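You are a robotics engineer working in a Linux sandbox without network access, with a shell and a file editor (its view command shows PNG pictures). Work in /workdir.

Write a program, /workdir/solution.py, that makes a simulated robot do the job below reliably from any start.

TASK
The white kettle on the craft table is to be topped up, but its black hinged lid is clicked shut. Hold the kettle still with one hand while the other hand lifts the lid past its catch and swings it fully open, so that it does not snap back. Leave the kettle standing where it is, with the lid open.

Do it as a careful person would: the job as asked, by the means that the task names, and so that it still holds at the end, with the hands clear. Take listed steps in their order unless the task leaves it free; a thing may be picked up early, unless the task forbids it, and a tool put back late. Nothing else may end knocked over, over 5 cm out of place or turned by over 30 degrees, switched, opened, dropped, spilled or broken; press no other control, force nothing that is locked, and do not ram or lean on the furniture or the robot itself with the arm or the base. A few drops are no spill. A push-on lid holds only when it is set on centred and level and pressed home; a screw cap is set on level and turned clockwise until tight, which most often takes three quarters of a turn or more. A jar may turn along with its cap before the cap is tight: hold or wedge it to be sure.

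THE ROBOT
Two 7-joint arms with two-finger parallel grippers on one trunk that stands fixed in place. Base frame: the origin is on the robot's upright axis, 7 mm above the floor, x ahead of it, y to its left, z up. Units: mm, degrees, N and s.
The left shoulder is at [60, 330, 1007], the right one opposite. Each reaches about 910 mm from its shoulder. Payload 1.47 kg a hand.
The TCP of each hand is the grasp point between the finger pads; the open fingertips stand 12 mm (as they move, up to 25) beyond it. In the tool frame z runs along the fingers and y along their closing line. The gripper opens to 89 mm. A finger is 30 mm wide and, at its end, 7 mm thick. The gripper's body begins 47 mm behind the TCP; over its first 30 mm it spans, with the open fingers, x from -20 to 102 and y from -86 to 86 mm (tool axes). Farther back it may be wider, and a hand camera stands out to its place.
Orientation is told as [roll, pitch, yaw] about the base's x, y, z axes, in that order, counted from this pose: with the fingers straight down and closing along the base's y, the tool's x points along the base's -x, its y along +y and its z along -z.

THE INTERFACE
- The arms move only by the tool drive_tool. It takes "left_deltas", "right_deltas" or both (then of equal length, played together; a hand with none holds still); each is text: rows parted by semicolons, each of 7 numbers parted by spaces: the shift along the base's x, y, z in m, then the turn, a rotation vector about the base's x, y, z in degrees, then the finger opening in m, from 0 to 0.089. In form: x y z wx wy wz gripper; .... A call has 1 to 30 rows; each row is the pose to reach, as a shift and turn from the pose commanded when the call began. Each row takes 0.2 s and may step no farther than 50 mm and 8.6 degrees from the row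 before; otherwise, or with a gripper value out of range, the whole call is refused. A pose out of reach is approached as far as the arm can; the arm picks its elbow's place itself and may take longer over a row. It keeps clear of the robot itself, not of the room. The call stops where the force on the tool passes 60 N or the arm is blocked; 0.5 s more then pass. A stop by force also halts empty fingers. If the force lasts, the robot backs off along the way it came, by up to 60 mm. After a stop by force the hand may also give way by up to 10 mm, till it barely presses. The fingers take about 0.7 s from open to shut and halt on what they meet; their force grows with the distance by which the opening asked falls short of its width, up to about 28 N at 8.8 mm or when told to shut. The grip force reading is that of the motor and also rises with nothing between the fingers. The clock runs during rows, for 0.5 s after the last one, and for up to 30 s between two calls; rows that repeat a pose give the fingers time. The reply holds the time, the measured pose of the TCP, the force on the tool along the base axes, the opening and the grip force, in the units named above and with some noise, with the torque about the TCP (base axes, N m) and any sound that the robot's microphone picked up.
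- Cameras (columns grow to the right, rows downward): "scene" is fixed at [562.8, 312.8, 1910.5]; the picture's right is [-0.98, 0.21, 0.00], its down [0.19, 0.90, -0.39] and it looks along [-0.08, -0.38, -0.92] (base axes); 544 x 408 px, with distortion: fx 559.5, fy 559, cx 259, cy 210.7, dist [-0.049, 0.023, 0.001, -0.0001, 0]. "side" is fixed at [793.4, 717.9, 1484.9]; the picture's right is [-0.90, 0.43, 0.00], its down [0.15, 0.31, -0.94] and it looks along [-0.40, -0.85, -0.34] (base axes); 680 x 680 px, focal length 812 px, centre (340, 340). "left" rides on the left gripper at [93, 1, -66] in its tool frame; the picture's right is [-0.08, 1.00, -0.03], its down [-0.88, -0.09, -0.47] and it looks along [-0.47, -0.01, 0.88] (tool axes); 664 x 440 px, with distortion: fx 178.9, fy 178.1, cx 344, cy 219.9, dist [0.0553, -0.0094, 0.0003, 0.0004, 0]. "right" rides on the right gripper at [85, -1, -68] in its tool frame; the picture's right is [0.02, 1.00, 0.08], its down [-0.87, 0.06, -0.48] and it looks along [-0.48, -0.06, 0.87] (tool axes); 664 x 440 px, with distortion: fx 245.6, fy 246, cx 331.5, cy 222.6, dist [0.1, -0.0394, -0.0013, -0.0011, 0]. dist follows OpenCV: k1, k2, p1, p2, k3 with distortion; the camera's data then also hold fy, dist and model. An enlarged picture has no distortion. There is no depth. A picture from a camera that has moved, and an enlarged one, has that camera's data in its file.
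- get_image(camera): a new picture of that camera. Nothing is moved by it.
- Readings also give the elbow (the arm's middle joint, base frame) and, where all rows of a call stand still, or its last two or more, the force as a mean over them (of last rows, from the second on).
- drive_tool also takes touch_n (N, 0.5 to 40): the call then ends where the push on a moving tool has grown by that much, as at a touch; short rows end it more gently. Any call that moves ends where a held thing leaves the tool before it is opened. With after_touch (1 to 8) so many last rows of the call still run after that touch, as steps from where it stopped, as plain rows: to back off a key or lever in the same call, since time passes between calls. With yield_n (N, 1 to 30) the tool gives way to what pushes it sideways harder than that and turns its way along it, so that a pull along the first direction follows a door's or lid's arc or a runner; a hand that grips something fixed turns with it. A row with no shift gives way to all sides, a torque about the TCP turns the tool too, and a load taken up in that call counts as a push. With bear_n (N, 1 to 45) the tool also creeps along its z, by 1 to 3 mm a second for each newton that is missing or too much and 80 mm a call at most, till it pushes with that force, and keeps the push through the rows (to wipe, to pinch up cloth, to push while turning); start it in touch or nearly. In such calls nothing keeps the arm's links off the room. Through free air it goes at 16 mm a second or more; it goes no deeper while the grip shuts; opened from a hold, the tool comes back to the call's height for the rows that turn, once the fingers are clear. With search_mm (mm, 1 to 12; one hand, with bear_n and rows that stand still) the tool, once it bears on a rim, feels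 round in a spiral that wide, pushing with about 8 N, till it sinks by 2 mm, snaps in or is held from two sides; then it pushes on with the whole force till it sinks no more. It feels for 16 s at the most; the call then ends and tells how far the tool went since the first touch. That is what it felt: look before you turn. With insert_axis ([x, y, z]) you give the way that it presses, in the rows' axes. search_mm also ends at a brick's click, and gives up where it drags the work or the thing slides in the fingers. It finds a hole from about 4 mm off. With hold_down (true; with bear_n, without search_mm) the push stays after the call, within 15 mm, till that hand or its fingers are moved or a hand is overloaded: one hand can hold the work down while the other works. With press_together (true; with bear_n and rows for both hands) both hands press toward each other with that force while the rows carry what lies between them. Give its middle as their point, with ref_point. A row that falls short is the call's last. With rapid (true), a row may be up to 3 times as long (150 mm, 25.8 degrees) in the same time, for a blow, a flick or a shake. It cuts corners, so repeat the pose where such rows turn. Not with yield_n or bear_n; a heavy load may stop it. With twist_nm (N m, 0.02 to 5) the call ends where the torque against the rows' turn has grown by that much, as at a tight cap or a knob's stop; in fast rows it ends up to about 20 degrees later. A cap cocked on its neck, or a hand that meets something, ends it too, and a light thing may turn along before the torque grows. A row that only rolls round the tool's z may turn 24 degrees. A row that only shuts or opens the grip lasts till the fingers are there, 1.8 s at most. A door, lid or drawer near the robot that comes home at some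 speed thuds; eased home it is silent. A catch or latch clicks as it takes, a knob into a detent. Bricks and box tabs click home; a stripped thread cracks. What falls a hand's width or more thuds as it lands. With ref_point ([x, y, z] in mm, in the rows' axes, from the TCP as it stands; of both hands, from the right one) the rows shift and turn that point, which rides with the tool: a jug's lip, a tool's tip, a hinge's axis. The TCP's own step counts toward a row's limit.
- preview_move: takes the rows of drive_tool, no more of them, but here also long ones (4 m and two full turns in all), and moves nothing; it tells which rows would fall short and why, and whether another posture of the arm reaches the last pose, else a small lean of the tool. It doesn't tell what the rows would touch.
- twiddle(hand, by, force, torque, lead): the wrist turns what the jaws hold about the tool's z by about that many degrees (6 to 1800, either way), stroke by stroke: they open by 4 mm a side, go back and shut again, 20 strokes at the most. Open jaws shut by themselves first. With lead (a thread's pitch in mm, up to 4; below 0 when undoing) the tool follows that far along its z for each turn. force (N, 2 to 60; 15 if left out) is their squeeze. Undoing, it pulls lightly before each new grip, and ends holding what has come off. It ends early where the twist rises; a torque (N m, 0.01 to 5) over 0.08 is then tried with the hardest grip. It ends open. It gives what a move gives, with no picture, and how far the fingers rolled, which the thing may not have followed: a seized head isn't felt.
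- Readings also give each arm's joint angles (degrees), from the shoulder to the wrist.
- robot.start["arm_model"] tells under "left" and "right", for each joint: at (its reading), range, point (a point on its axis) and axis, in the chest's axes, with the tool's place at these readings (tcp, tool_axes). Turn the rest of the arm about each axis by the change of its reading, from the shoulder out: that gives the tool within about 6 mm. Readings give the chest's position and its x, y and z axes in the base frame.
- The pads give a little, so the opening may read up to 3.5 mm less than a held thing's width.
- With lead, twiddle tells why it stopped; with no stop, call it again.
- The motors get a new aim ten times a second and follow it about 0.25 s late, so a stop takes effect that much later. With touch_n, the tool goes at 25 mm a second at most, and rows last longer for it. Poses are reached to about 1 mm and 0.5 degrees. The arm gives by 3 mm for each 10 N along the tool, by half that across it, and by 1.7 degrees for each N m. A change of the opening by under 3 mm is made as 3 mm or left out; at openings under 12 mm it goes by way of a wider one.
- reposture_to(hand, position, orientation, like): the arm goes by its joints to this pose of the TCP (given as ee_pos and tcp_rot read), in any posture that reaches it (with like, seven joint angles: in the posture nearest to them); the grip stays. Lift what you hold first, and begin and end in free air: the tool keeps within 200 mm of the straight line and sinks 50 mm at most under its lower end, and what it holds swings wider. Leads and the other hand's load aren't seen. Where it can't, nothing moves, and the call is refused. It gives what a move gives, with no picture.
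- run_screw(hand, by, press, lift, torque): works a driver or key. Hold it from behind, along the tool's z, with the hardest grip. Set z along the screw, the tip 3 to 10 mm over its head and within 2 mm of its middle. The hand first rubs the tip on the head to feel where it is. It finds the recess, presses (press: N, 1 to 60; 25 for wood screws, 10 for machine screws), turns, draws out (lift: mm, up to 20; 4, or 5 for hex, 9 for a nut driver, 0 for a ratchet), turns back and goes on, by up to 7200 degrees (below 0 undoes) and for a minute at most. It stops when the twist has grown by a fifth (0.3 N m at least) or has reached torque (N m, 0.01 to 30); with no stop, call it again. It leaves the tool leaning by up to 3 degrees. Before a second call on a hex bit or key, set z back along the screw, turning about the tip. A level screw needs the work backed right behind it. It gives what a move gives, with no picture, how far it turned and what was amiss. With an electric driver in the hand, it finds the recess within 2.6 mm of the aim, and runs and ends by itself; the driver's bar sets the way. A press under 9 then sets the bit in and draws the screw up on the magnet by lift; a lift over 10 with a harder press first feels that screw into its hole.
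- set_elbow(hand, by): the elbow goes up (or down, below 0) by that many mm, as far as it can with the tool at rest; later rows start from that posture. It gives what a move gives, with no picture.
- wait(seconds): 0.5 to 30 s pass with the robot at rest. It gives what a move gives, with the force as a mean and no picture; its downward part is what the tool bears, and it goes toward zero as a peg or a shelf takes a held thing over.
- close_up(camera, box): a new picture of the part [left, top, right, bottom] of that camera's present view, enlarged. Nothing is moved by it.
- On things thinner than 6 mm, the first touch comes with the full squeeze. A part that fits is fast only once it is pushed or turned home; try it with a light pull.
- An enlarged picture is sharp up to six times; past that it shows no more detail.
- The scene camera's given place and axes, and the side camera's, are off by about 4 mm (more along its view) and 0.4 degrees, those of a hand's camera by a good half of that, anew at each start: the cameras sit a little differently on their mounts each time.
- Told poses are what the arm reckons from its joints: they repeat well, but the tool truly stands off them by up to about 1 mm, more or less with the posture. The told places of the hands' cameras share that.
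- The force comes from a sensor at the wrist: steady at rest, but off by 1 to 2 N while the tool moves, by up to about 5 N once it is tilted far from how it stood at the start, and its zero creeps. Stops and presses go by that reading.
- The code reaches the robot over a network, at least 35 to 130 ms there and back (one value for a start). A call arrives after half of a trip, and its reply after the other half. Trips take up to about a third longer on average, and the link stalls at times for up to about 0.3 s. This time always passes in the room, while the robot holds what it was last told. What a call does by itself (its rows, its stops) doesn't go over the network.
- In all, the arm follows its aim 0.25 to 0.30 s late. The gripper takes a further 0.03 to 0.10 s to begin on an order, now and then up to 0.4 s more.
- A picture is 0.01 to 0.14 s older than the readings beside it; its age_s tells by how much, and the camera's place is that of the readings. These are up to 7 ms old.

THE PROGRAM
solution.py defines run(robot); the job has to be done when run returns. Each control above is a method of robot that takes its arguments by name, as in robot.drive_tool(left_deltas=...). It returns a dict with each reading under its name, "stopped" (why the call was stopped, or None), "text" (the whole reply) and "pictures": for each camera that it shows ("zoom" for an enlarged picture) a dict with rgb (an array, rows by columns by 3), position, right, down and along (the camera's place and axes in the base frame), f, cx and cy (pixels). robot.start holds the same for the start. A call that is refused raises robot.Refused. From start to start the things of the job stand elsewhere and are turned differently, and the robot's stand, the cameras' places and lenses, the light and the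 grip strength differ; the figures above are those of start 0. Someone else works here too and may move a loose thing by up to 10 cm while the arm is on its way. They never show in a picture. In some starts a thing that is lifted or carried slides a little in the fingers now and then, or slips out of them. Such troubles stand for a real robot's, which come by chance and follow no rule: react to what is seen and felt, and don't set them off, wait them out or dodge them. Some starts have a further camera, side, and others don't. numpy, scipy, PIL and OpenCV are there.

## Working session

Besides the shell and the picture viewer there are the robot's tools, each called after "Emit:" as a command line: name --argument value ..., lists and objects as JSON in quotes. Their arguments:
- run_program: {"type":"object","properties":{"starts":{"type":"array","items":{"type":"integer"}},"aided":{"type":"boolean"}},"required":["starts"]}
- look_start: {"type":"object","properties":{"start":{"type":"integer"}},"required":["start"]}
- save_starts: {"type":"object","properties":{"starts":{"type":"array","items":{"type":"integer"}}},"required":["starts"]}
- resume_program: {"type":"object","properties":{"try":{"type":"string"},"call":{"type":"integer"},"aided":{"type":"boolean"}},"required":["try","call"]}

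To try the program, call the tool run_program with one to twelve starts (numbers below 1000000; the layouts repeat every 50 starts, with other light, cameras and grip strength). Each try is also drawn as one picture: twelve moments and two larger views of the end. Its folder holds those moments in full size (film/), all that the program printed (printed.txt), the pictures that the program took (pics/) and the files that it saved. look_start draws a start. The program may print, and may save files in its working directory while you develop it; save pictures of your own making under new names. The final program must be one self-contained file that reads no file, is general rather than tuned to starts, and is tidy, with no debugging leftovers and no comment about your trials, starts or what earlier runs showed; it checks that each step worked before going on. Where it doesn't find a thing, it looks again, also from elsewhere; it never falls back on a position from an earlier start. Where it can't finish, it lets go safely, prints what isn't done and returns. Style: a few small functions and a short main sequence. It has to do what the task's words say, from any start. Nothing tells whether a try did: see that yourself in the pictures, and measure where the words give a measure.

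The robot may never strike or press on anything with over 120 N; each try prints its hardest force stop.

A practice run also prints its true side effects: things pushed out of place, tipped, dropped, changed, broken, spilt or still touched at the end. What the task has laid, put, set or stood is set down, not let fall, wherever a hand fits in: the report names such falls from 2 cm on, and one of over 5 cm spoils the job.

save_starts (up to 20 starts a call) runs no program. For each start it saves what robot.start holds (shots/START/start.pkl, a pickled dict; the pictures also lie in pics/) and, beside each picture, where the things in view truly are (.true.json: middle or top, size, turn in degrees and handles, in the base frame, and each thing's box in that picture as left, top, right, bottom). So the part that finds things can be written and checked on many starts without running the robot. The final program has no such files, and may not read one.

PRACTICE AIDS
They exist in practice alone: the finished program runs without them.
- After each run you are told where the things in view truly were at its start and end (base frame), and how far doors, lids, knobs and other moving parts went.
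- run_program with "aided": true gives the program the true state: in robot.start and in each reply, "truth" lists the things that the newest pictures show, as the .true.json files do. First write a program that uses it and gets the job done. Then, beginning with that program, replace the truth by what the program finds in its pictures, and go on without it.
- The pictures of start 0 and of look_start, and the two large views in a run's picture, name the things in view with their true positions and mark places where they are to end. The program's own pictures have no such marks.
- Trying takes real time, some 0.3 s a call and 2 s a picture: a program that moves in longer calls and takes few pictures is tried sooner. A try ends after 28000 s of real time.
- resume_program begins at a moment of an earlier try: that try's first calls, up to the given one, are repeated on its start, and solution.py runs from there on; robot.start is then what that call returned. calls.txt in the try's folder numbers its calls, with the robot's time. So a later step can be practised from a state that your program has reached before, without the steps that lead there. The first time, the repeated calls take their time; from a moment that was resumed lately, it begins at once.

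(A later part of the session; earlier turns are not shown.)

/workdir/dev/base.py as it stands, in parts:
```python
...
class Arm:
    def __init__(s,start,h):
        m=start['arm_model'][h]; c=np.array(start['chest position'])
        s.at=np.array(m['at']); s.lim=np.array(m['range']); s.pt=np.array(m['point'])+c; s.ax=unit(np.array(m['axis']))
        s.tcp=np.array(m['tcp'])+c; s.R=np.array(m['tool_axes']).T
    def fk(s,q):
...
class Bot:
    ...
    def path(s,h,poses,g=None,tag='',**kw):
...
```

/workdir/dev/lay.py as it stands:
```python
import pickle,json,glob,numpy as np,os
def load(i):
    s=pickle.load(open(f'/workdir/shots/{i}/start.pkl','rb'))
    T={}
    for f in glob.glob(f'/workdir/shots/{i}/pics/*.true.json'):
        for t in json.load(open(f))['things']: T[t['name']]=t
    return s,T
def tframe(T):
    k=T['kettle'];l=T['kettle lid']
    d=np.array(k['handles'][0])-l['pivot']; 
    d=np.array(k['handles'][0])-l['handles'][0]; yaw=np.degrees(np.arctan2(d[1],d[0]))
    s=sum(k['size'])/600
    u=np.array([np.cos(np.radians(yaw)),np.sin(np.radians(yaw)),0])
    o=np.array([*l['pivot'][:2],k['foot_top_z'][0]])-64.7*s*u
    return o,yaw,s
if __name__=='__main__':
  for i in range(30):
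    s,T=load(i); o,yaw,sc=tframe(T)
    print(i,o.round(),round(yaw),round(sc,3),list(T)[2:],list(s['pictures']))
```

View /workdir/t.png

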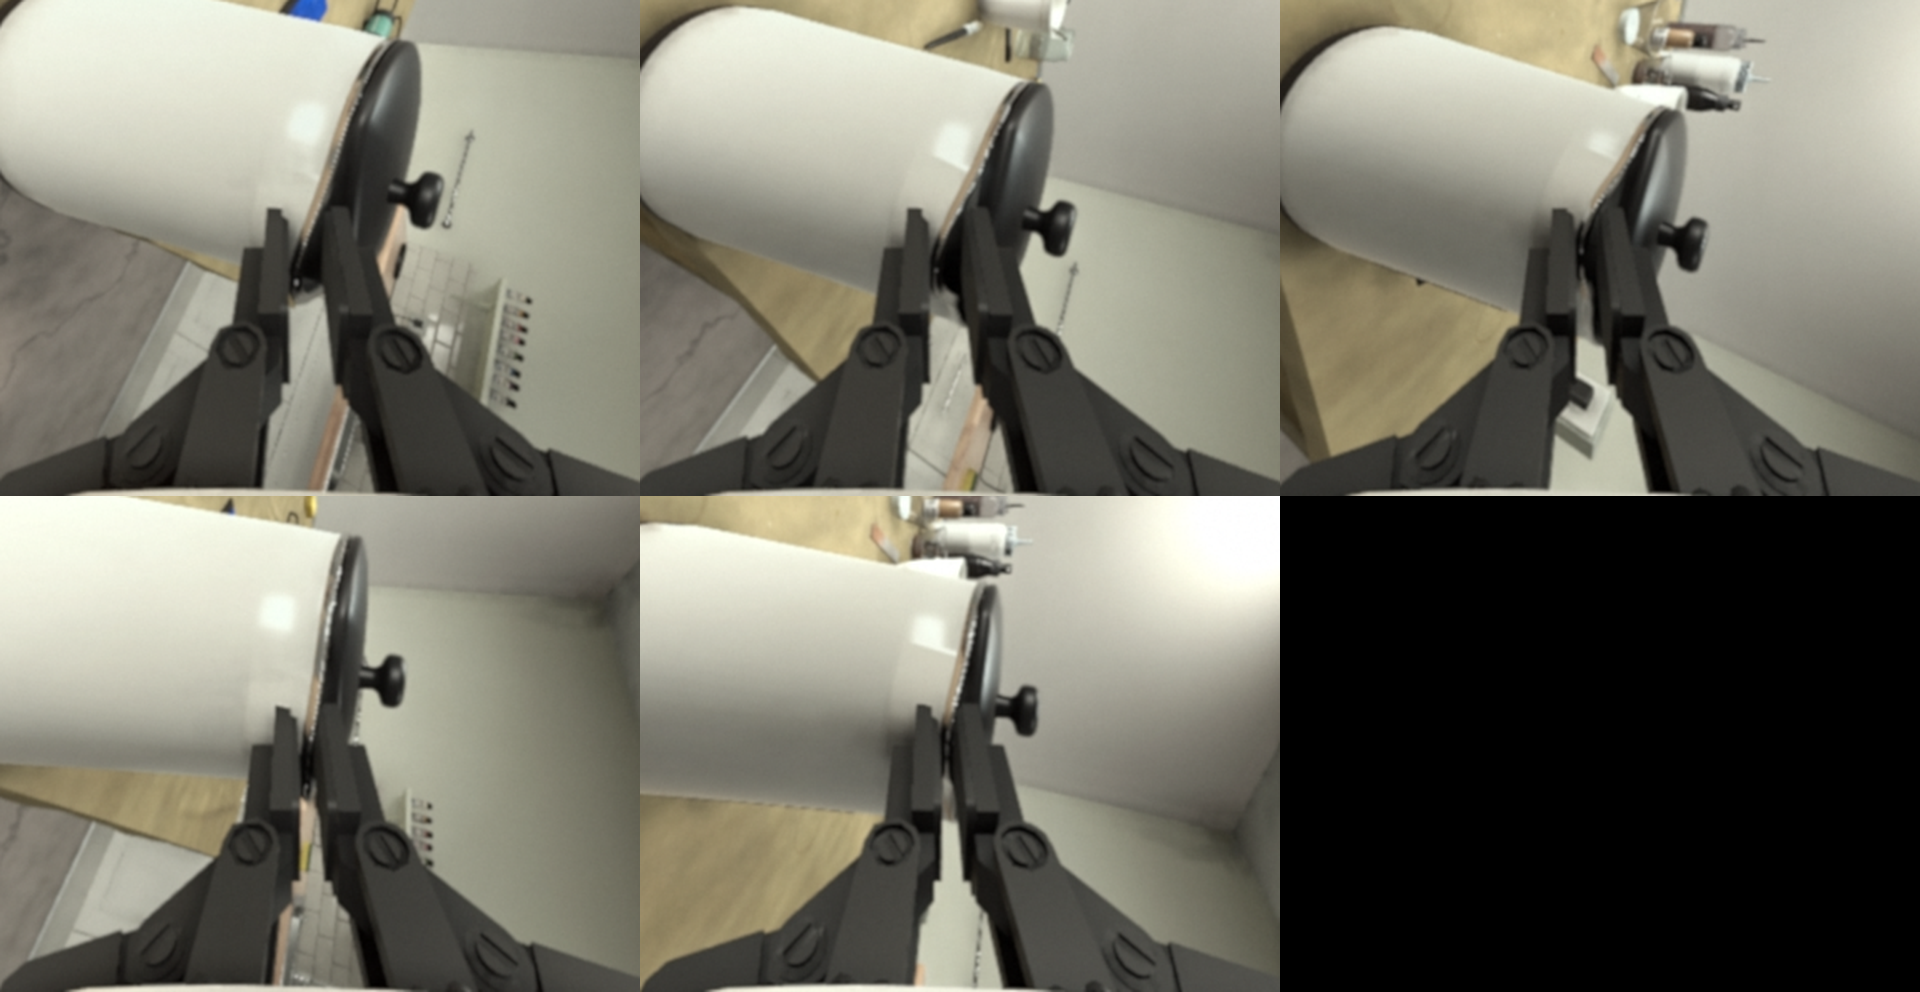

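```bash
cd /workdir && mkdir -p src && sed -n 1,200p dev/e6.py | tail -32; cat > src/a_model.py <<'E'
"""Open the kettle: one hand holds it while the other swings the lid up by its knob.

Lengths are in mm, angles in degrees, forces in N. A pose is a 4 x 4 matrix.
The kettle's own axes: origin under the body, x toward the handle, z up.
"""
from collections import namedtuple
from itertools import product

import cv2
import numpy as np
from scipy.ndimage import map_coordinates
from scipy.optimize import least_squares
from scipy.spatial.transform import Rotation

X, Y, Z = np.eye(3)
HANDS = ("left", "right")
FINGERS_DOWN = np.diag([-1.0, 1.0, -1.0])

# The kettle's shape at scale 1, in its own axes.
HINGE = np.array([64.7, 0, 209])
KNOB = np.array([-13.5, 0, 233.8])
BAR = np.array([133, 0, 92])
LIP = np.array([-84, 0, 206])
SWITCH = np.array([57, -99, 23])
HANDLE = np.array([[60, 0, 187], [103, 0, 191], [120, 0, 185], [128.5, 0, 166],
                   [134, 0, 72], [128, 0, 55], [115, 0, 47], [80, 0, 42]])
LID_OPEN = 82

OPENING = 50
KNOB_IN_TOOL = np.array([-5.5, 0, 14])
# Balls that cover the gripper behind its fingertips: x, y, z in the tool's axes, radius.
GRIPPER = np.array([[0, 34, -12, 14], [0, -34, -12, 14], [0, 57, -50, 18], [0, -57, -50, 18],
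                    [0, 25, -105, 40], [0, -25, -105, 40], [-42, 0, -100, 26], [50, 0, -105, 22],
                    [85, 0, -78, 28], [0, 0, -170, 48], [0, 0, -240, 52]])


class Trouble(Exception):
    """A step did not work."""


# ---------------------------------------------------------------- geometry

def norm(vectors):
    return np.linalg.norm(vectors, axis=-1)


def shift(offset):
    offset = np.asarray(offset, float)
    pose = np.tile(np.eye(4), offset.shape[:-1] + (1, 1))
    pose[..., :3, 3] = offset
    return pose


def turn(axis, angle, about=np.zeros(3)):
    vectors = np.multiply.outer(angle, axis)
    pose = shift(np.zeros(vectors.shape))
    matrices = Rotation.from_rotvec(vectors.reshape(-1, 3), degrees=True).as_matrix()
    pose[..., :3, :3] = matrices.reshape(vectors.shape + (3,))
    pose[..., :3, 3] = about - pose[..., :3, :3] @ about
    return pose


def apply(pose, points):
    return points @ pose[..., :3, :3].swapaxes(-1, -2) + pose[..., None, :3, 3]


def step_between(start, end):
    """Shift and rotation vector, in the base's axes, from one pose to another."""
    turned = Rotation.from_matrix(end[..., :3, :3] @ start[..., :3, :3].swapaxes(-1, -2))
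    return end[..., :3, 3] - start[..., :3, 3], turned.as_rotvec(degrees=True)


def between(start, end, part):
    offset, vector = step_between(start, end)
    return shift(offset * part) @ turn(vector, part, start[:3, 3]) @ start


def pointing(heading, dip):
    """A tool that points along a heading and dips below level, its camera on top."""
    return turn(Z, heading) @ turn(Y, np.add(dip, 90)) @ turn(Z, 180)


class Kettle(namedtuple("Kettle", "x y z yaw scale lid")):
    @property
    def frame(self):
        return shift(self[:3]) @ turn(Z, self.yaw)

    def place(self, points):
        return apply(self.frame, np.asarray(points) * self.scale)


# ---------------------------------------------------------------- the robot

class Arm:
    """Kinematics and strength of one arm; joint angles come as rows of seven."""
    TORQUE_LIMITS = np.array([49, 49, 28.5, 28.5, 28.5, 19, 19])
    ELBOW_UP = np.array([0, 0, 0, 90, 0, 30, 0.0])

    def __init__(self, model, chest):
        self.at, self.axes = np.array(model["at"]), np.array(model["axis"])
        self.axes /= norm(self.axes)[:, None]
        self.low, self.high = np.array(model["range"]).T
        self.points = np.add(model["point"], chest)
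        self.tool = shift(np.add(model["tcp"], chest))
        self.tool[:3, :3] = np.transpose(model["tool_axes"])

    def forward(self, joints):
        """The tool's pose, and a point on and the direction of each joint's axis."""
        moved, points, axes = np.eye(4), [], []
        for point, axis, angle in zip(self.points, self.axes, (joints - self.at).T):
            moved = moved @ turn(axis, angle, point)
            points.append(moved[:, :3, :3] @ point + moved[:, :3, 3])
            axes.append(moved[:, :3, :3] @ axis)
        return moved @ self.tool, np.stack(points, 1), np.stack(axes, 1)

    def solve(self, poses, joints=ELBOW_UP):
        """Joint angles for the poses, and a strain that is 0 well within the arm's range."""
        joints = np.broadcast_to(joints, (len(poses), 7))
        for _ in range(25):
            tool, points, axes = self.forward(joints)
            offset, vector = step_between(tool, poses)
            error = np.c_[offset / 300, np.radians(vector)]
            slopes = np.concatenate([np.cross(axes, tool[:, None, :3, 3] - points) / 300, axes], 2)
            damped = slopes.swapaxes(1, 2) @ slopes + 0.003 * np.eye(6)
            change = np.degrees(slopes @ np.linalg.solve(damped, error[..., None]))[..., 0]
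            change /= np.maximum(1, np.abs(change).max(1, keepdims=True) / 20)
            joints = np.clip(joints + change, self.low + 10, self.high - 10)
        stretched, folded = joints[:, 3] - 125, 35 - joints[:, 3]
        bent_back, bent_in = -45 - joints[:, 5], joints[:, 5] - 125
        strain = np.clip([stretched, folded, 2 * bent_back, bent_in], 0, None).sum(0)
        return joints, strain + 3000 * norm(error)

    def balls(self, joints):
        """Centres and radii of balls that cover the gripper and the forearm."""
        tool, points, _ = self.forward(joints)
        forearm = np.linspace(points[:, 4], points[:, 3], 5, axis=1)
        return (np.concatenate([apply(tool, GRIPPER[:, :3]), forearm], 1),
                np.r_[GRIPPER[:, 3], [62] * 5])

    def strength(self, joints):
        """How hard the tool can lift before a motor is at its limit."""
        tool, points, axes = (part[0] for part in self.forward(np.array([joints])))
        tip, back = tool[:3, 3], -tool[:3, 2]
        shoulder, elbow, wrist = points[[1, 3, 4]]

        def levers(point):
            return np.cross(axes, point - points)[:, 2] / 1000

        links = [(18.3, 0.56 * shoulder + 0.44 * points[2]), (16.1, elbow),
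                 (17, 0.65 * elbow + 0.35 * wrist), (13, 0.07 * elbow + 0.93 * wrist),
                 (13, tip + 214 * back), (9.8, tip + 100 * back)]
        own = sum(weight * levers(centre) * (np.arange(7) <= last)
                  for last, (weight, centre) in enumerate(links, 1))
        spare = self.TORQUE_LIMITS - own * np.sign(levers(tip))
        return np.min(spare / (np.abs(levers(tip)) + 1e-6))

E
cat > src/d_plan.py <<'E'

# ---------------------------------------------------------------- planning

Plan = namedtuple("Plan", "holder hold lifter lift")


def hold_pose(kettle, hold):
    """The pose on the handle's bar or, with the tool rolled on its side, on the spout's lip."""
    heading, dip, roll = np.transpose(hold)
    tool = pointing(heading, dip) @ turn(Z, roll)
    on_bar = shift(BAR * kettle.scale) @ turn(Y, -3.3) @ tool @ shift(-5 * Z)
    on_lip = shift(LIP * kettle.scale + 4 * Z) @ tool @ shift(-4 * Z)
    return kettle.frame @ np.where((roll == 0)[..., None, None], on_bar, on_lip)


def knob_pose(kettle, lift, angle):
    """The pose on the knob at this angle of the lid; the knob may swivel between the pads."""
    heading, first_dip, last_dip = np.transpose(lift)
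    dip = first_dip + (last_dip - first_dip) * np.clip((angle - 10) / 60, 0, 1)
    lid = kettle.frame @ turn(Y, angle, HINGE * kettle.scale)
    return lid @ shift(KNOB * kettle.scale) @ pointing(heading, dip) @ shift(-KNOB_IN_TOOL)


def backed(pose, distance):
    return pose @ shift(-distance * Z)


def hold_route(kettle, hold):
    """Poses of the holding hand: over the kettle's top, before its hold, on its hold."""
    pose = hold_pose(kettle, hold)
    before = backed(pose, 90)
    above = before.copy()
    above[..., 2, 3] = kettle.z + 300 * kettle.scale
    return [above, before, pose]


def room_around(kettle, centres, radii):
    """The least gap that each set of balls leaves to the kettle and its table."""
    def outside(*faces):
        return norm(np.clip(np.stack(faces, -1), 0, None)) + np.minimum(np.max(faces, 0), 0)

    points = apply(np.linalg.inv(kettle.frame), centres) / kettle.scale
    x, y, z = np.moveaxis(points, -1, 0)
    on_lid = apply(turn(Y, -kettle.lid, HINGE), points)
    tube = np.linspace(HANDLE[:-1], HANDLE[1:], 5).reshape(-1, 3)
    gaps = [z - 25, outside(np.hypot(x, y) - 83 + 0.1 * z, z - 206),
            outside(0.707 * (abs(y) - x + LIP[0]), abs(z - 200) - 6, x + 45),
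            outside(norm(on_lid[..., :2]) - 62, abs(on_lid[..., 2] - 209) - 5),
            norm(points[..., None, :] - tube).min(-1) - 13, norm(points - SWITCH) - 35]
    return (np.min(gaps, 0) * kettle.scale - radii).min(-1)


def rate_routes(arm, kettle, route, lid_angles):
    """The cost of each candidate's route, and the balls that its arm fills along it."""
    joints, worst, filled = arm.ELBOW_UP, 0, []
    for poses, angle in zip(route, lid_angles):
        joints, strain = arm.solve(poses, joints)
        centres, radii = arm.balls(joints)
        room = room_around(kettle._replace(lid=angle), centres, radii)
        worst = np.maximum(worst, strain + np.clip(12 - room, 0, None) ** 2)
        filled.append(centres)
    return worst, np.stack(filled, 1), radii

E
cat > dev/feas.py <<'E'
import sys,time; sys.path.insert(0,'/workdir/dev')
from lay import *
exec(open('src/a_model.py').read()+open('src/d_plan.py').read())
from scipy.spatial.distance import cdist
np.set_printoptions(precision=0,suppress=True)
holds=np.array(list(product(range(70,291,10),(5,20,35),[0]))+list(product(range(-30,31,10),(20,30,40),(-90,90))),float)
lifts=np.array(list(product(range(0,360,15),(20,35,50,65),(20,35,50,65,80,95))),float)
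for i in range(30):
    s,T=load(i); o,yaw,sc=tframe(T); k=Kettle(*o,yaw,sc,0)
    arms={h:Arm(s['arm_model'][h],s['chest position']) for h in HANDS}
    out=[];t=time.time()
    for ho,li in(HANDS,HANDS[::-1]):
        hc,hb,r=rate_routes(arms[ho],k,hold_route(k,holds),[0]*3)
        A=[0,0,30,55,82,82]; route=[knob_pose(k,lifts,a) for a in A]; route[0]=backed(route[0],90); route[-1]=backed(route[-1],90)
        lc,lb,r=rate_routes(arms[li],k,route,A)
        lc=lc+abs(lifts[:,1]-lifts[:,2])*.15
        dist=norm((k.place([KNOB])[0]-arms[li].points[0])[:2])
        for mode in(0,1):
            c=hc+1e4*((holds[:,2]!=0)!=mode)+(abs(holds[:,0])*.5 if mode else abs(abs(holds[:,0]-180)-90)*.1)
            best=(1e9,)
            for a in np.argsort(c)[:15]:
                for b in np.argsort(lc)[:50]:
                    gap=(cdist(hb[a,-1],lb[b].reshape(-1,3))-r[:,None]-np.tile(r,6)).min()
                    tot=c[a]+lc[b]+max(0,40-gap)**2/10
                    if tot<best[0]: best=(tot,a,b,gap)
            if best[0]<150: out.append(f"{'HS'[mode]} {ho[0]} c{best[0]:.0f} {holds[best[1]]}{hc[best[1]]:.0f} {lifts[best[2]]}{lc[best[2]]:.0f} gap{best[3]:.0f} r{dist:.0f}")
    print(i,round(yaw),' | '.join(out))
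print(time.time()-t)
E
python dev/feas.py | sed 's/\. */ /g'
```

```text
        kw[h+'_deltas']=';'.join([' '.join(f'{x:.5f}' for x in row)]*n); b.cmd[h]=(P,R)
    b.s=b.r.drive_tool(**kw)
def run(robot):
    b=Bot(robot); T={t['name']:t for t in robot.start['truth']}
    b.note=lambda t:None
    o,yaw,s=frame(T); K=turn(UP,yaw)
    H=np.array(T['kettle']['handles'][0])+[0,0,0]; N=np.array(T['kettle lid']['handles'][0]); V=np.array(T['kettle lid']['pivot'])
    Rh=turn(K[:,1],-3.3)@aim(yaw-115,20); Rn=aim(yaw-45,25)
    b.jump('left',H-Rh[:,2]*130+[0,0,60],Rh); b.jump('right',N-Rn[:,2]*120+[0,0,30],Rn)
    T=b.truth()
    H=np.array(T['kettle']['handles'][0])+K@[1.5,0,-25]; N=np.array(T['kettle lid']['handles'][0]); V=np.array(T['kettle lid']['pivot'])
    b.path('left',[(H-Rh[:,2]*100,Rh),(H-Rh[:,2]*5,Rh)],60,'at handle'); H=H-Rh[:,2]*5
    b.path('left',[b.cmd['left']],0,'shut')
    P=N-Rn[:,2]*12+UP*5
    b.path('right',[(P,Rn)],50,'at knob')
    b.path('right',[(P,Rn)],0,'shut')
    def rep(show=True):
        r=b.s; F=-np.array(r['right_contact_force']); M=-np.array(r['right_ft_torque']); G=-np.array(r['left_contact_force'])@K
        tau=(np.cross(b.pose('right')[0]-V,F)/1000+M)@K[:,1]
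        extra=[l for l in r['text'].split('\n') if not l.startswith(('t:','left_','right_','chest','left joints','right joints'))]
        if show or extra: print(((b.cmd['right'][0]-P)@K)[::2],((b.pose('right')[0]-P)@K)[::2],f'tau {tau:.2f}',(F@K)[::2],'H',((b.cmd['left'][0]-H)@K)[::2],((b.pose('left')[0]-H)@K)[::2],G[::2],f"{-np.array(r['left_ft_torque'])@K[:,1]:.2f}",r['left_width'],r['right_width'],*extra)
        return F@K,tau,G
    a=np.zeros(3); h=np.array([0,0,-2.5]); roll=-2.5
    for k in range(16):
        a[2]+=2.5
        both(b,{'right':(P+K@a,Rn),'left':(H+K@h,turn(K[:,1],roll)@Rh)})
        F,tau,G=rep()
        if k>1 and tau<0.3 or b.s['stopped']: break
        fu=-max(0,F[2]-12)*0.8
        e=np.clip((fu-F[0])*0.4,-2.5,2.5); a[0]+=e; h[0]-=e
        h[2]+=np.clip((-max(4,F[2]-7)-G[2])*0.5,-3,1); roll=max(roll-0.5,-7)
    b.truth()
0 6 S r c87 [-10 20 -90 ]3 [240 20 20 ]79 gap38 r555
1 101 S r c5 [-10 30 90 ]0 [195 65 65 ]0 gap39 r543
2 -86 S l c5 [ 10 30 -90 ]0 [150 50 50 ]0 gap44 r706
3 -39 S l c35 [-10 20 90 ]2 [105 20 20 ]0 gap23 r662
4 -88 S l c5 [ 10 30 -90 ]0 [150 50 50 ]0 gap39 r707
5 79 H r c49 [260 20 0 ]48 [345 35 35 ]0 gap44 r594 | S r c6 [ 0 40 90 ]3 [180 50 65 ]2 gap45 r594
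6 -127 H l c20 [110 20 0 ]0 [120 65 95 ]18 gap39 r628 | S l c35 [ 30 20 -90 ]0 [165 65 95 ]20 gap42 r628 | H r c4 [230 20 0 ]0 [45 20 20 ]0 gap71 r720
7 138 H l c4 [250 5 0 ]2 [300 20 20 ]0 gap58 r669 | H r c29 [200 5 0 ]5 [195 20 95 ]13 gap34 r838
8 -109 H l c6 [100 20 0 ]0 [165 65 95 ]5 gap47 r609 | S l c6 [ 10 30 -90 ]0 [210 50 50 ]0 gap38 r609 | H r c22 [200 5 0 ]15 [60 20 20 ]0 gap39 r775
9 -91 S l c5 [ 10 30 -90 ]0 [150 50 50 ]0 gap39 r696
10 -33 S l c41 [-20 20 -90 ]0 [105 20 20 ]0 gap22 r607
11 177 H l c26 [100 20 0 ]0 [180 65 95 ]25 gap47 r643 | H r c11 [260 20 0 ]2 [90 20 50 ]6 gap36 r803
12 43 S r c33 [10 20 90 ]2 [255 20 20 ]0 gap24 r557
13 155 H l c6 [100 20 0 ]1 [180 65 95 ]5 gap45 r668 | H r c27 [260 20 0 ]19 [180 50 95 ]7 gap45 r794
14 121 H l c4 [130 20 0 ]0 [330 35 35 ]0 gap68 r686 | H r c16 [240 20 0 ]0 [240 65 95 ]9 gap34 r703 | S r c23 [-30 20 90 ]0 [225 35 80 ]7 gap37 r703
15 -177 H l c12 [100 5 0 ]4 [240 20 65 ]7 gap40 r848 | H r c24 [250 5 0 ]2 [195 65 80 ]21 gap42 r628
16 -34 S l c67 [ 30 40 -90 ]2 [105 20 20 ]0 gap18 r587
17 94 H l c6 [150 20 0 ]0 [345 20 20 ]0 gap78 r589 | H r c7 [250 20 0 ]0 [180 65 95 ]5 gap39 r653 | S r c6 [ 0 40 90 ]3 [180 50 65 ]2 gap44 r653
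18 70 H l c26 [180 5 0 ]13 [300 50 20 ]5 gap47 r608 | H r c4 [260 20 0 ]0 [330 50 35 ]2 gap38 r632 | S r c6 [10 30 90 ]0 [210 50 50 ]0 gap37 r632
19 -22 
20 -17 S l c33 [30 20 90 ]1 [105 20 20 ]0 gap27 r672
21 -156 H l c25 [100 20 0 ]18 [165 65 95 ]6 gap46 r751 | H r c6 [260 20 0 ]1 [195 65 95 ]5 gap46 r677
22 108 H l c90 [180 5 0 ]20 [270 20 20 ]1 gap15 r817 | H r c56 [260 20 0 ]51 [195 65 95 ]5 gap48 r634 | S r c6 [-10 20 90 ]1 [195 65 65 ]0 gap43 r634
23 -173 H l c23 [100 20 0 ]0 [165 50 95 ]22 gap41 r672 | H r c55 [220 5 0 ]32 [150 20 95 ]18 gap38 r871
24 -69 S l c4 [ 0 40 90 ]4 [150 50 50 ]0 gap38 r610
25 -111 H l c10 [110 20 0 ]2 [180 50 95 ]7 gap50 r741 | S l c12 [ 20 20 -90 ]0 [180 50 65 ]2 gap64 r741 | H r c3 [100 20 0 ]2 [45 20 20 ]0 gap48 r654
26 -104 H l c7 [110 20 0 ]0 [135 65 95 ]5 gap42 r755 | S l c7 [ 10 40 -90 ]0 [180 50 65 ]2 gap48 r755 | H r c4 [100 20 0 ]3 [30 35 35 ]0 gap41 r646
27 -25 S l c59 [-30 20 -90 ]19 [105 20 20 ]0 gap24 r747
28 167 H l c8 [100 20 0 ]0 [180 50 95 ]7 gap48 r740 | H r c16 [260 20 0 ]5 [195 65 95 ]10 gap48 r724
29 90 H l c7 [200 5 0 ]0 [255 20 20 ]0 gap40 r625 | H r c7 [260 20 0 ]1 [240 65 80 ]2 gap35 r717 | S r c5 [ 0 40 90 ]4 [210 50 50 ]0 gap37 r717
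1 4176387786865234
```

```bash
cd /workdir && cat > dev/why.py <<'E'
import sys,time; sys.path.insert(0,'/workdir/dev')
from lay import *
exec(open('src/a_model.py').read()+open('src/d_plan.py').read())
np.set_printoptions(precision=0,suppress=True,linewidth=200)
for i,h,L in((19,'right',[(60,20,20),(75,15,15),(90,20,20),(105,20,20),(120,35,35),(150,50,50)]),(0,'left',[(300,15,15),(285,15,15),(270,20,20),(255,20,20),(240,20,20)])):
    s,T=load(i); o,yaw,sc=tframe(T); k=Kettle(*o,yaw,sc,0); arm=Arm(s['arm_model'][h],s['chest position'])
    lifts=np.array(L,float); A=[0,0,82,82]; route=[knob_pose(k,lifts,a) for a in A]; route[0]=backed(route[0],90); route[-1]=backed(route[-1],90)
    q=arm.ELBOW_UP; out=[[] for _ in L]
    for p,a in zip(route,A):
        q,st=arm.solve(p,q); room=room_around(k._replace(lid=a),*arm.balls(q))
        for j in range(len(L)): out[j].append(f'{q[j].astype(int)} s{st[j]:.0f} r{room[j]:.0f}')
    for l,x in zip(L,out): print(i,l,*x)
E
python dev/why.py | tr -s ' '
```

```text
19 (60, 20, 20) [ 31 -27 -25 131 65 25 -85] s6 r70 [ 42 -10 -31 120 82 23 -97] s0 r20 [-12 61 -30 7 95 110 17] s338 r-9 [-10 49 -47 27 108 121 9] s701 r57
19 (75, 15, 15) [ 18 -14 -29 122 76 57 -103] s0 r63 [ 23 -3 -25 116 86 51 -107] s0 r18 [ -3 46 -26 41 93 103 -2] s0 r18 [-14 53 -34 27 106 113 3] s120 r58
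19 (90, 20, 20) [ 3 3 -23 101 72 83 -102] s0 r66 [ 9 6 -18 102 76 72 -103] s0 r20 [-11 56 -12 32 98 106 -6] s3 r20 [-21 68 -23 12 114 113 2] s254 r53
19 (105, 20, 20) [ -6 21 -18 76 73 104 -103] s0 r64 [ 2 18 -15 85 73 92 -105] s0 r20 [-13 56 -4 40 103 107 -16] s0 r20 [-17 65 -17 29 117 116 -11] s140 r56
19 (120, 35, 35) [-17 54 8 13 54 120 -83] s215 r72 [ -6 85 9 7 61 129 -60] s3099 r-68 [-20 71 34 27 75 110 -19] s570 r-19 [-20 85 50 7 59 114 -10] s977 r-3
19 (150, 50, 50) [ -9 56 36 7 10 130 -99] s1236 r21 [-13 52 50 27 0 120 -99] s641 r-4 [ -9 89 98 7 24 125 -29] s1459 r-44 [-20 97 121 27 9 114 -25] s1833 r-27
0 (300, 15, 15) [ 41 -35 -31 139 71 32 -99] s15 r66 [ 54 -19 -36 130 89 28 -111] s5 r18 [ 11 44 -39 40 88 112 0] s0 r18 [ 0 49 -53 29 108 124 4] s299 r57
0 (285, 15, 15) [ 24 -15 -31 125 73 67 -107] s0 r63 [ 29 -8 -25 122 83 59 -110] s0 r18 [ 8 39 -27 54 89 109 -11] s0 r18 [ -9 57 -25 20 100 117 3] s32 r62
0 (270, 20, 20) [ 10 2 -24 103 69 91 -107] s0 r66 [ 17 3 -19 108 73 79 -108] s0 r20 [ 0 47 -14 48 95 113 -14] s0 r20 [ -8 60 -25 29 111 123 -5] s150 r58
0 (255, 20, 20) [ 0 21 -18 79 70 110 -109] s0 r64 [ 9 15 -15 91 70 98 -111] s0 r20 [ -3 50 -5 52 100 115 -22] s0 r20 [-10 71 -12 20 114 120 -8] s66 r61
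0 (240, 20, 20) [ -7 45 -9 41 73 125 -101] s1 r62 [ 4 30 -11 70 68 113 -111] s0 r20 [ -7 56 6 51 103 117 -28] s0 r4 [ -9 79 -5 19 119 121 -14] s79 r28
```

```bash
cd /workdir && cat > src/b_body.py <<'E'

class Body:
    """The robot, with its last readings and the pose that each hand was last sent to."""

    def __init__(self, robot):
        self.robot, self.now = robot, robot.start
        self.arms = {hand: Arm(self.now["arm_model"][hand], self.now["chest position"]) for hand in HANDS}
        self.first = {hand: self.pose(hand) for hand in HANDS}
        self.sent = dict(self.first)
        self.opening = dict.fromkeys(HANDS, OPENING)
        self.idle_load = dict.fromkeys(HANDS, 0)

    def pose(self, hand):
        pose = shift(self.now[f"{hand}_ee_pos"])
        pose[:3, :3] = Rotation.from_euler("xyz", self.now[f"{hand}_tcp_rot"], degrees=True).as_matrix() @ FINGERS_DOWN
        return pose

    def joints(self, hand):
        return np.array(self.now[f"{hand}_joint angles"])

    def width(self, hand):
        return self.now[f"{hand}_width"]

    def load(self, hand):
        """The force and the torque that a hand exerts on what it grips."""
        return -np.array([self.now[f"{hand}_contact_force"], self.now[f"{hand}_ft_torque"]]) - self.idle_load[hand]

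    def move(self, goals, rest=0, stride=20, **options):
        """Move hands straight to their goal poses; tell whether they went all the way."""
        steps = {hand: step_between(self.pose(hand) if self.opening[hand] else self.sent[hand], goal)
                 for hand, goal in goals.items()}
        count = min(28, 1 + int(max(max(norm(offset) / stride, norm(vector) / 6) for offset, vector in steps.values())))
        parts = np.r_[np.arange(1, count + 1) / count, np.ones(rest)]
        for hand, (offset, vector) in steps.items():
            rows = [np.r_[offset * part / 1000, vector * part, self.opening[hand] / 1000] for part in parts]
            options[f"{hand}_deltas"] = ";".join(" ".join(f"{value:.5f}" for value in row) for row in rows)
        self.now = self.robot.drive_tool(**options)
        arrived = not self.now["stopped"] and "out of reach" not in self.now["text"]
        self.sent.update(goals if arrived else {hand: self.pose(hand) for hand in goals})
        dbg(self, goals)  #DBG
        return arrived

    def go(self, goals):
        """Move through free air."""
        if not self.move(goals) and max(self.miss(*goal) for goal in goals.items()) > 15:
            raise Trouble("an arm could not get where it had to")

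    def miss(self, hand, goal):
        return norm(step_between(self.pose(hand), goal)[0])

    def set_fingers(self, hand, opening):
        if opening == 0:
            self.idle_load[hand] = self.idle_load[hand] + self.load(hand)
        self.opening[hand] = opening
        self.now = self.robot.drive_tool(**{f"{hand}_deltas": f"0 0 0 0 0 0 {opening / 1000}"})

    def brace(self, hand):
        """Lower the elbow while that lets the hand lift harder."""
        strength = 0
        while strength + 1 < (strength := self.arms[hand].strength(self.joints(hand))) < 36:
            log('brace', round(strength), self.joints(hand).astype(int))  #DBG
            self.now = self.robot.set_elbow(hand=hand, by=-40)
        log('braced', round(strength), self.joints(hand).astype(int))  #DBG
        S['str'] = round(strength)  #DBG

E
python - <<'E'
p='/workdir/src/d_plan.py'; s=open(p).read()
s=s.replace('''def room_around(''','''def lift_route(kettle, lift):
    """Poses of the lid hand: before the knob, on it at each angle of SWING, and drawn back."""
    on_knob = [knob_pose(kettle, lift, angle) for angle in SWING]
    return [on_knob[0] @ shift([20, 0, -90]), *on_knob, drawn_back(on_knob[-1])]


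def drawn_back(pose):
    return pose @ shift([-25, 0, -125])


def room_around(''')
s=s.replace('''"holder hold lifter lift")
''','''"holder hold lifter lift")

# Holds as heading, dip and roll in the kettle's axes; lifts as heading, first and last dip in the lid's.
HOLDS = np.array([*product(range(80, 281, 10), (5, 20, 35), [0]),
                  *product(range(-30, 31, 10), (20, 30, 40), (-90, 90))], float)
LIFTS = np.array([(heading, first, last) for heading in range(0, 360, 15)
                  for first in (20, 35, 50, 65) for last in range(first, 96, 15)], float)
SWING = (0, 30, 55, LID_OPEN)
''')
s+='''
def make_plan(body, kettle):
    """The best share of the work: within reach, clear of each other, and strong at the catch."""
    on_lip = HOLDS[:, 2] != 0
    hold_cost = np.where(on_lip, HOLDS[:, 0] ** 2 / 40 + 0.3 * abs(HOLDS[:, 1] - 30),
                         5 + 0.2 * abs(abs(HOLDS[:, 0] - 180) - 90))
    lift_cost = 0.3 * (LIFTS[:, 2] - LIFTS[:, 1])
    options = []
    for holder, lifter in (HANDS, HANDS[::-1]):
        holds, held, radii = rate_routes(body.arms[holder], kettle, hold_route(kettle, HOLDS), [0] * 3)
        lifts, swept, _ = rate_routes(body.arms[lifter], kettle, lift_route(kettle, LIFTS), [0, *SWING, LID_OPEN])
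        holds, lifts = holds + hold_cost, lifts + lift_cost
        outreach = norm(kettle.place([KNOB])[0, :2] - body.arms[lifter].points[0, :2])
        for i, j in product(np.argsort(holds)[:25], np.argsort(lifts)[:40]):
            gap = (norm(swept[j, :, :, None] - held[i, -1]) - radii - radii[:, None]).min()
            cost = holds[i] + lifts[j] + max(0, 40 - gap) ** 2 / 12 + 0.25 * max(0, outreach - 670)
            options.append((cost, Plan(holder, HOLDS[i], lifter, LIFTS[j])))
    cost, plan = min(options, key=lambda option: option[0])
    S['plan'] = f'{plan.holder[0]}{plan.hold.astype(int)}{plan.lift.astype(int)}c{cost:.0f}'  #DBG
    if cost > 400:
        raise Trouble("the hands cannot both reach the kettle where it stands")
    return plan

'''
open(p,'w').write(s)
E
cat > src/c_truth.py <<'E'

def truth_of(reply):
    T={t['name']:t for t in reply['truth']}
    k=T['kettle'];l=T['kettle lid']
    d=np.array(k['handles'][0])-l['pivot']
    if l['now']<20: d=np.array(k['handles'][0])-l['handles'][0]
    yaw=np.degrees(np.arctan2(d[1],d[0]))
    s=S.setdefault('_s',sum(k['size'])/600)
    o=np.array(l['pivot'])-turn(Z,yaw)[:3,:3]@HINGE*s
    return Kettle(*o,yaw,s,l['now'])
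def find_kettle(body): return truth_of(body.robot.get_image(camera='scene'))
def measure(body,kettle):
    for c in('scene','left','right','side'):
        try: return truth_of(body.robot.get_image(camera=c))
        except KeyError: pass

E
cat > src/e_main.py <<'E'

# ---------------------------------------------------------------- the job

def face_kettle(body, kettle):
    """Bring both hands to where their cameras see the kettle from two sides."""
    target = kettle.place([150 * Z])[0]
    inward, dip = np.array(list(product(range(0, 61, 10), range(10, 51, 10)))).T
    for hand, side in zip(HANDS, (-1, 1)):
        way = target - body.arms[hand].points[0]
        heading = np.degrees(np.arctan2(way[1], way[0])) + side * inward
        poses = shift(target) @ pointing(heading, dip) @ shift([50, 0, -260])
        joints, strain = body.arms[hand].solve(poses)
        for i in np.argsort(0.3 * strain + 0.2 * abs(inward - 40) + 0.3 * abs(dip - 25))[:6]:
            angles = Rotation.from_matrix(poses[i, :3, :3] @ FINGERS_DOWN).as_euler("xyz", degrees=True)
            try:
                body.now = body.robot.reposture_to(hand=hand, position=poses[i, :3, 3].tolist(),
                                                   orientation=angles.tolist(), like=joints[i].tolist())
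                break
            except body.robot.Refused:
                continue
        else:
            raise Trouble(f"the {hand} hand cannot face the kettle")


def grip(body, hand, pose, widths, name):
    """Feel the way onto a part, shut the fingers and check that they hold it."""
    body.go({hand: pose @ shift([0, 0, -40])})
    body.move({hand: pose}, stride=4, touch_n=2.5)
    if body.miss(hand, pose) > 5:
        raise Trouble(f"the hand met something before the {name}")
    body.move({hand: body.pose(hand)}, rest=1)
    body.set_fingers(hand, 0)
    log('grip', name, body.width(hand), body.now[hand + '_grasp_force'], body.load(hand)[0], step_between(pose, body.pose(hand))[0] @ pose[:3, :3])  #DBG
    S['w' + name] = (body.width(hand), body.now[hand + '_grasp_force'])  #DBG
    if not widths[0] < body.width(hand) < widths[1]:
        raise Trouble(f"the fingers missed the {name}")


def hinge_torque(body, kettle, hand):
    """The torque, in N m, with which a hand turns the lid open."""
    force, torque = body.load(hand)
    lever = body.pose(hand)[:3, 3] - kettle.place([HINGE])[0]
    return (np.cross(lever, force) / 1000 + torque) @ kettle.frame[:3, 1]


def check_grips(body, plan):
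    if body.width(plan.lifter) < 15 or body.width(plan.holder) < 2:
        raise Trouble("a hand lost its grip")


def unlatch(body, kettle, plan):
    """Pull harder step by step till the catch gives, the holder bearing down and against the pull."""
    axes = kettle.frame[:3, :3]
    on_knob, on_hold = body.sent[plan.lifter], body.sent[plan.holder]
    on_lip = plan.hold[2] != 0
    pull, press, roll, peak = np.zeros(3), -2.5 * Z, 0, 0
    while pull[2] < 45:
        pull[2] += 3
        roll = 0 if on_lip else max(-7, -1 - 0.25 * pull[2])
        body.move({plan.lifter: shift(axes @ pull) @ on_knob,
                   plan.holder: shift(axes @ press) @ turn(axes[:, 1], roll, on_hold[:3, 3]) @ on_hold})
        check_grips(body, plan)
        lift, hold = body.load(plan.lifter)[0] @ axes, body.load(plan.holder)[0] @ axes
        torque = hinge_torque(body, kettle, plan.lifter)
        rise = body.pose(plan.lifter)[2, 3] - on_knob[2, 3]
        peak = max(peak, torque)
        log(' u', pull[::2], (step_between(on_knob, body.pose(plan.lifter))[0] @ axes)[::2], lift, f'tau {torque:.2f} H', press[::2], (step_between(on_hold, body.pose(plan.holder))[0] @ axes)[::2], hold, f'{body.load(plan.holder)[1] @ axes[:, 1]:.2f}', body.width(plan.lifter), body.width(plan.holder))  #DBG
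        S['peak'] = round(peak, 2)  #DBG
        if rise > 7 and torque < max(0.25, 0.4 * peak):
            return np.degrees(rise / (78 * kettle.scale)), on_hold
        sideways = 0.3 * lift[2] if on_lip else -0.8 * max(0, lift[2] - 12)
        pull[0] += np.clip(0.25 * (sideways - lift[0]), -2.5, 2.5)
        press[0] += np.clip(0.25 * (-sideways - hold[0]), -2.5, 2.5)
        press[2] += np.clip(0.4 * (-max(4, lift[2] - 3) - hold[2]), -4, 1)
    raise Trouble("the catch did not give")


def swing_open(body, kettle, plan, angle, on_hold):
    """Carry the knob round the hinge until the lid rests against its stop."""
    for angle in np.r_[np.arange(angle + 5, 70, 12), np.arange(72, 96, 2)]:
        body.move({plan.lifter: knob_pose(kettle, plan.lift, angle), plan.holder: shift(-2 * Z) @ on_hold})
        check_grips(body, plan)
        torque = hinge_torque(body, kettle, plan.lifter)
        log(' s', round(angle), f'{torque:.2f}', body.load(plan.lifter)[0] @ (kettle.frame @ turn(Y, angle))[:3, :3], body.load(plan.holder)[0] @ kettle.frame[:3, :3], body.width(plan.lifter))  #DBG
        if angle <= 76:
            free = torque
        elif torque > free + 0.35:
            S['stop'] = angle  #DBG
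            return angle
    raise Trouble("the lid's stop was not felt")


def run(robot):
    body = Body(robot)
    try:
        kettle = find_kettle(body)
        face_kettle(body, kettle)
        kettle = measure(body, kettle)
        plan = make_plan(body, kettle)
        above, before, _ = hold_route(kettle, plan.hold)
        body.go({plan.holder: above, plan.lifter: lift_route(kettle, plan.lift)[0]})
        body.go({plan.holder: before})
        kettle = measure(body, kettle)
        grip(body, plan.holder, hold_pose(kettle, plan.hold), (3, 32), "hold")
        kettle = measure(body, kettle)
        body.go({plan.lifter: knob_pose(kettle, plan.lift, 0) @ shift([0, 0, -40])})
        body.brace(plan.lifter)
        grip(body, plan.lifter, knob_pose(kettle, plan.lift, 0), (17, 30), "knob")
        S['str2'] = round(body.arms[plan.lifter].strength(body.joints(plan.lifter)))  #DBG
        angle, on_hold = unlatch(body, kettle, plan)
        angle = swing_open(body, kettle, plan, angle, on_hold)
        body.move({plan.lifter: knob_pose(kettle, plan.lift, angle - 2)})
        body.set_fingers(plan.lifter, OPENING)
        body.go({plan.lifter: drawn_back(knob_pose(kettle, plan.lift, LID_OPEN))})
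        body.move({plan.holder: on_hold})
        body.set_fingers(plan.holder, OPENING)
        body.go({plan.holder: before})
    except Trouble as trouble:
        print("Not done:", trouble)
    done()  #DBG
E
cat > src/z_dbg.py <<'E'

S={}; LOG=[]
np.set_printoptions(precision=1,suppress=True,linewidth=200,legacy='1.25')
def log(*a): LOG.append(' '.join(str(x) for x in a))
def dbg(b,goals):
    r=b.now
    extra=[l for l in r['text'].split('\n') if not l.startswith(('t:','left_','right_','chest','left joints','right joints'))]
    if extra or r['stopped']:
        log('  !!',r['t'],{h:(round(b.miss(h,g),1),b.joints(h).astype(int).tolist()) for h,g in goals.items()},*extra); S['!!']=S.get('!!',0)+1
def done():
    open('log.txt','w').write('\n'.join(LOG)+'\n')
    print({k:v for k,v in S.items() if k[0]!='_'})
E
cat > mk.sh <<'E'
#!/bin/bash
# mk.sh truth|vision|final
cd /workdir
case $1 in
 truth) cat src/a_model.py src/b_body.py src/c_truth.py src/d_plan.py src/e_main.py src/z_dbg.py $2 > solution.py;;
 vision) cat src/a_model.py src/b_body.py src/c_vision.py src/d_plan.py src/e_main.py src/z_dbg.py $2 > solution.py;;
 final) cat src/a_model.py src/b_body.py src/c_vision.py src/d_plan.py src/e_main.py | grep -v '#DBG' > solution.py;;
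esac
python -m py_compile solution.py
E
chmod +x mk.sh; ./mk.sh truth; cat > dev/plans.py <<'E'
import sys,time,types; sys.path.insert(0,'/workdir/dev'); sys.path.insert(0,'/workdir')
from lay import *
from solution import *
for i in range(30):
    s,T=load(i); o,yaw,sc=tframe(T); k=Kettle(*o,yaw,sc,0)
    b=Body(types.SimpleNamespace(start=s))
    try: make_plan(b,k)
    except Trouble: pass
    print(i,round(yaw),S['plan'],end=' | ')
E
python dev/plans.py
```

```text
0 6 r[-10  20 -90][255  20  20]c45 | 1 101 r[-10  30  90][210  65  65]c3 | 2 -86 l[ 10  30 -90][135  50  50]c14 | 3 -39 l[-10  20  90][105  20  20]c31 | 4 -88 l[ 10  30 -90][165  50  65]c16 | 5 79 r[10 20 90][195  65  65]c7 | 6 -127 r[240  20   0][45 20 20]c25 | 7 138 l[250   5   0][300  20  20]c11 | 8 -109 l[ 10  30 -90][165  65  65]c6 | 9 -91 l[ 10  30 -90][165  50  65]c14 | 10 -33 l[-20  20 -90][105  20  20]c39 | 11 177 l[100  20   0][165  65  95]c44 | 12 43 r[10 20 90][255  20  20]c29 | 13 155 l[100  20   0][180  65  95]c17 | 14 121 l[260  20   0][330  20  20]c15 | 15 -177 r[260   5   0][195  65  80]c40 | 16 -34 l[-20  20 -90][105  20  20]c49 | 17 94 r[-10  20  90][165  65  65]c7 | 18 70 r[10 30 90][195  50  65]c7 | 19 -22 l[-10  20 -90][105  20  20]c60 | 20 -17 l[10 20 90][105  20  20]c34 | 21 -156 r[260  20   0][180  65  95]c19 | 22 108 r[-10  20  90][165  65  65]c7 | 23 -173 l[100  20   0][165  50  95]c45 | 24 -69 l[ 10  30 -90][150  50  50]c3 | 25 -111 r[100  20   0][45 35 35]c9 | 26 -104 r[100  20   0][30 35 35]c10 | 27 -25 l[-10  20 -90][105  20  20]c76 | 28 167 l[100  20   0][180  50  95]c38 | 29 90 r[10 30 90][210  50  50]c15 | 
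```

Emit:
run_program --starts '[29,10,7,13]' --aided true

```text
start 29: the program ran to its end; ended at 53 s after 41 calls; force stops 0; side effects: none; picture: runs/018_start29/film.png
truly, at the start (base frame, mm): kettle middle [639.0, -49.0, 977.0], turned 90.0 degrees; kettle lid middle [638.0, -78.0, 1081.0], turned to -0.0 degrees (shut 0.0, open 82.0)
truly, at the end (base frame, mm): kettle middle [639.0, -51.0, 977.0], turned 90.0 degrees; kettle lid middle [639.0, -28.0, 1140.0], turned to 82.0 degrees (shut 0.0, open 82.0); kettle switch middle [739.0, -27.0, 899.0], turned to 0.0 degrees (shut 0.0, open 14.0); dark blue felt squeegee middle [818.0, -354.0, 879.0], turned -66.0 degrees; wide flat glue brush middle [821.0, 84.0, 883.0], turned -10.0 degrees; paint stir stick middle [972.0, -175.0, 878.0], turned -96.0 degrees
truly, parts that move: kettle lid turns from 0 (shut) to 82 (open) degrees: -0 at the start, -0 to 82 on the way, 82 at the end; kettle switch turns from 0 (shut) to 14 (open) degrees: -0 at the start, -0 to -0 on the way, 0 at the end
{'plan': 'r[10 30 90][210  50  50]c15', 'whold': (7.6, 28.6), 'str': 37, 'wknob': (24.3, 27.9), 'str2': 38, 'peak': 1.84, 'stop': 84.0}

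start 10: the program ran to its end; ended at 50 s after 40 calls; force stops 0; side effects: none; picture: runs/018_start10/film.png
truly, at the start (base frame, mm): kettle middle [675.0, -174.0, 899.0], turned -33.0 degrees; kettle lid middle [653.0, -159.0, 993.0], turned to -0.0 degrees (shut 0.0, open 82.0)
truly, at the end (base frame, mm): kettle middle [675.0, -175.0, 899.0], turned -32.0 degrees; kettle lid middle [693.0, -186.0, 1047.0], turned to 81.9 degrees (shut 0.0, open 82.0); kettle switch middle [646.0, -264.0, 828.0], turned to 0.0 degrees (shut 0.0, open 14.0); dark blue felt squeegee middle [908.0, -303.0, 809.0], turned -97.0 degrees; round paint brush middle [964.0, -230.0, 814.0], turned -14.0 degrees; wide flat glue brush middle [873.0, 77.0, 813.0], turned 45.0 degrees; craft heat tool middle [1013.0, -493.0, 831.0], turned -178.0 degrees
truly, parts that move: kettle lid turns from 0 (shut) to 82 (open) degrees: -0 at the start, -0 to 82 on the way, 81.9 at the end; kettle switch turns from 0 (shut) to 14 (open) degrees: -0 at the start, -0 to -0 on the way, 0 at the end
{'plan': 'l[-20  20 -90][105  20  20]c39', 'whold': (8.8, 22.1), 'str': 48, 'wknob': (22.0, 21.9), 'str2': 48, 'peak': 0.22, 'stop': 86.0}

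start 7: the program ran to its end; ended at 11 s after 6 calls; force stops 0; side effects: none; picture: runs/018_start7/film.png
truly, at the start (base frame, mm): kettle middle [679.0, -161.0, 1024.0], turned 138.0 degrees; kettle lid middle [701.0, -182.0, 1132.0], turned to -0.0 degrees (shut 0.0, open 82.0)
truly, at the end (base frame, mm): kettle middle [679.0, -161.0, 1024.0], turned 138.0 degrees; kettle lid middle [701.0, -182.0, 1132.0], turned to -0.0 degrees (shut 0.0, open 82.0); kettle switch middle [729.0, -67.0, 942.0], turned to -0.0 degrees (shut 0.0, open 14.0); dark blue felt squeegee middle [962.0, -369.0, 922.0], turned -120.0 degrees; round paint brush middle [990.0, -253.0, 927.0], turned -18.0 degrees
truly, parts that move: kettle lid turns from 0 (shut) to 82 (open) degrees: -0 at the start, -0 to -0 on the way, -0 at the end; kettle switch turns from 0 (shut) to 14 (open) degrees: -0 at the start, -0 to -0 on the way, -0 at the end
Not done: an arm could not get where it had to
{'plan': 'l[250   5   0][300  20  20]c11', '!!': 1}

start 13: the program ran to its end; ended at 51 s after 42 calls; force stops 0; side effects: none; picture: runs/018_start13/film.png
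truly, at the start (base frame, mm): kettle middle [662.0, -122.0, 909.0], turned 155.0 degrees; kettle lid middle [686.0, -134.0, 1005.0], turned to -0.0 degrees (shut 0.0, open 82.0); kettle switch middle [681.0, -30.0, 837.0], turned to -0.0 degrees (shut 0.0, open 14.0)
truly, at the end (base frame, mm): kettle middle [660.0, -120.0, 909.0], turned 156.0 degrees; kettle lid middle [641.0, -112.0, 1059.0], turned to 81.8 degrees (shut 0.0, open 82.0); kettle switch middle [676.0, -27.0, 837.0], turned to 0.0 degrees (shut 0.0, open 14.0); wide flat glue brush middle [787.0, 106.0, 822.0], turned -22.0 degrees; dark blue felt squeegee middle [824.0, -255.0, 819.0], turned -92.0 degrees; round paint brush middle [889.0, -195.0, 823.0], turned -17.0 degrees; paint stir stick middle [959.0, -81.0, 818.0], turned -133.0 degrees; steel teaspoon middle [995.0, -218.0, 884.0], turned -116.0 degrees
truly, parts that move: kettle lid turns from 0 (shut) to 82 (open) degrees: -0 at the start, -0 to 82 on the way, 81.8 at the end; kettle switch turns from 0 (shut) to 14 (open) degrees: -0 at the start, -0 to -0 on the way, 0 at the end; heat tool switch slides from 0 (shut) to 9 (open) mm: 0 at the start, 0 to 0 on the way, 0 at the end
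{'plan': 'l[100  20   0][180  65  95]c17', 'whold': (21.7, 28.0), 'str': 43, 'wknob': (22.4, 28.0), 'str2': 43, 'peak': 1.29, 'stop': 88.0}
```

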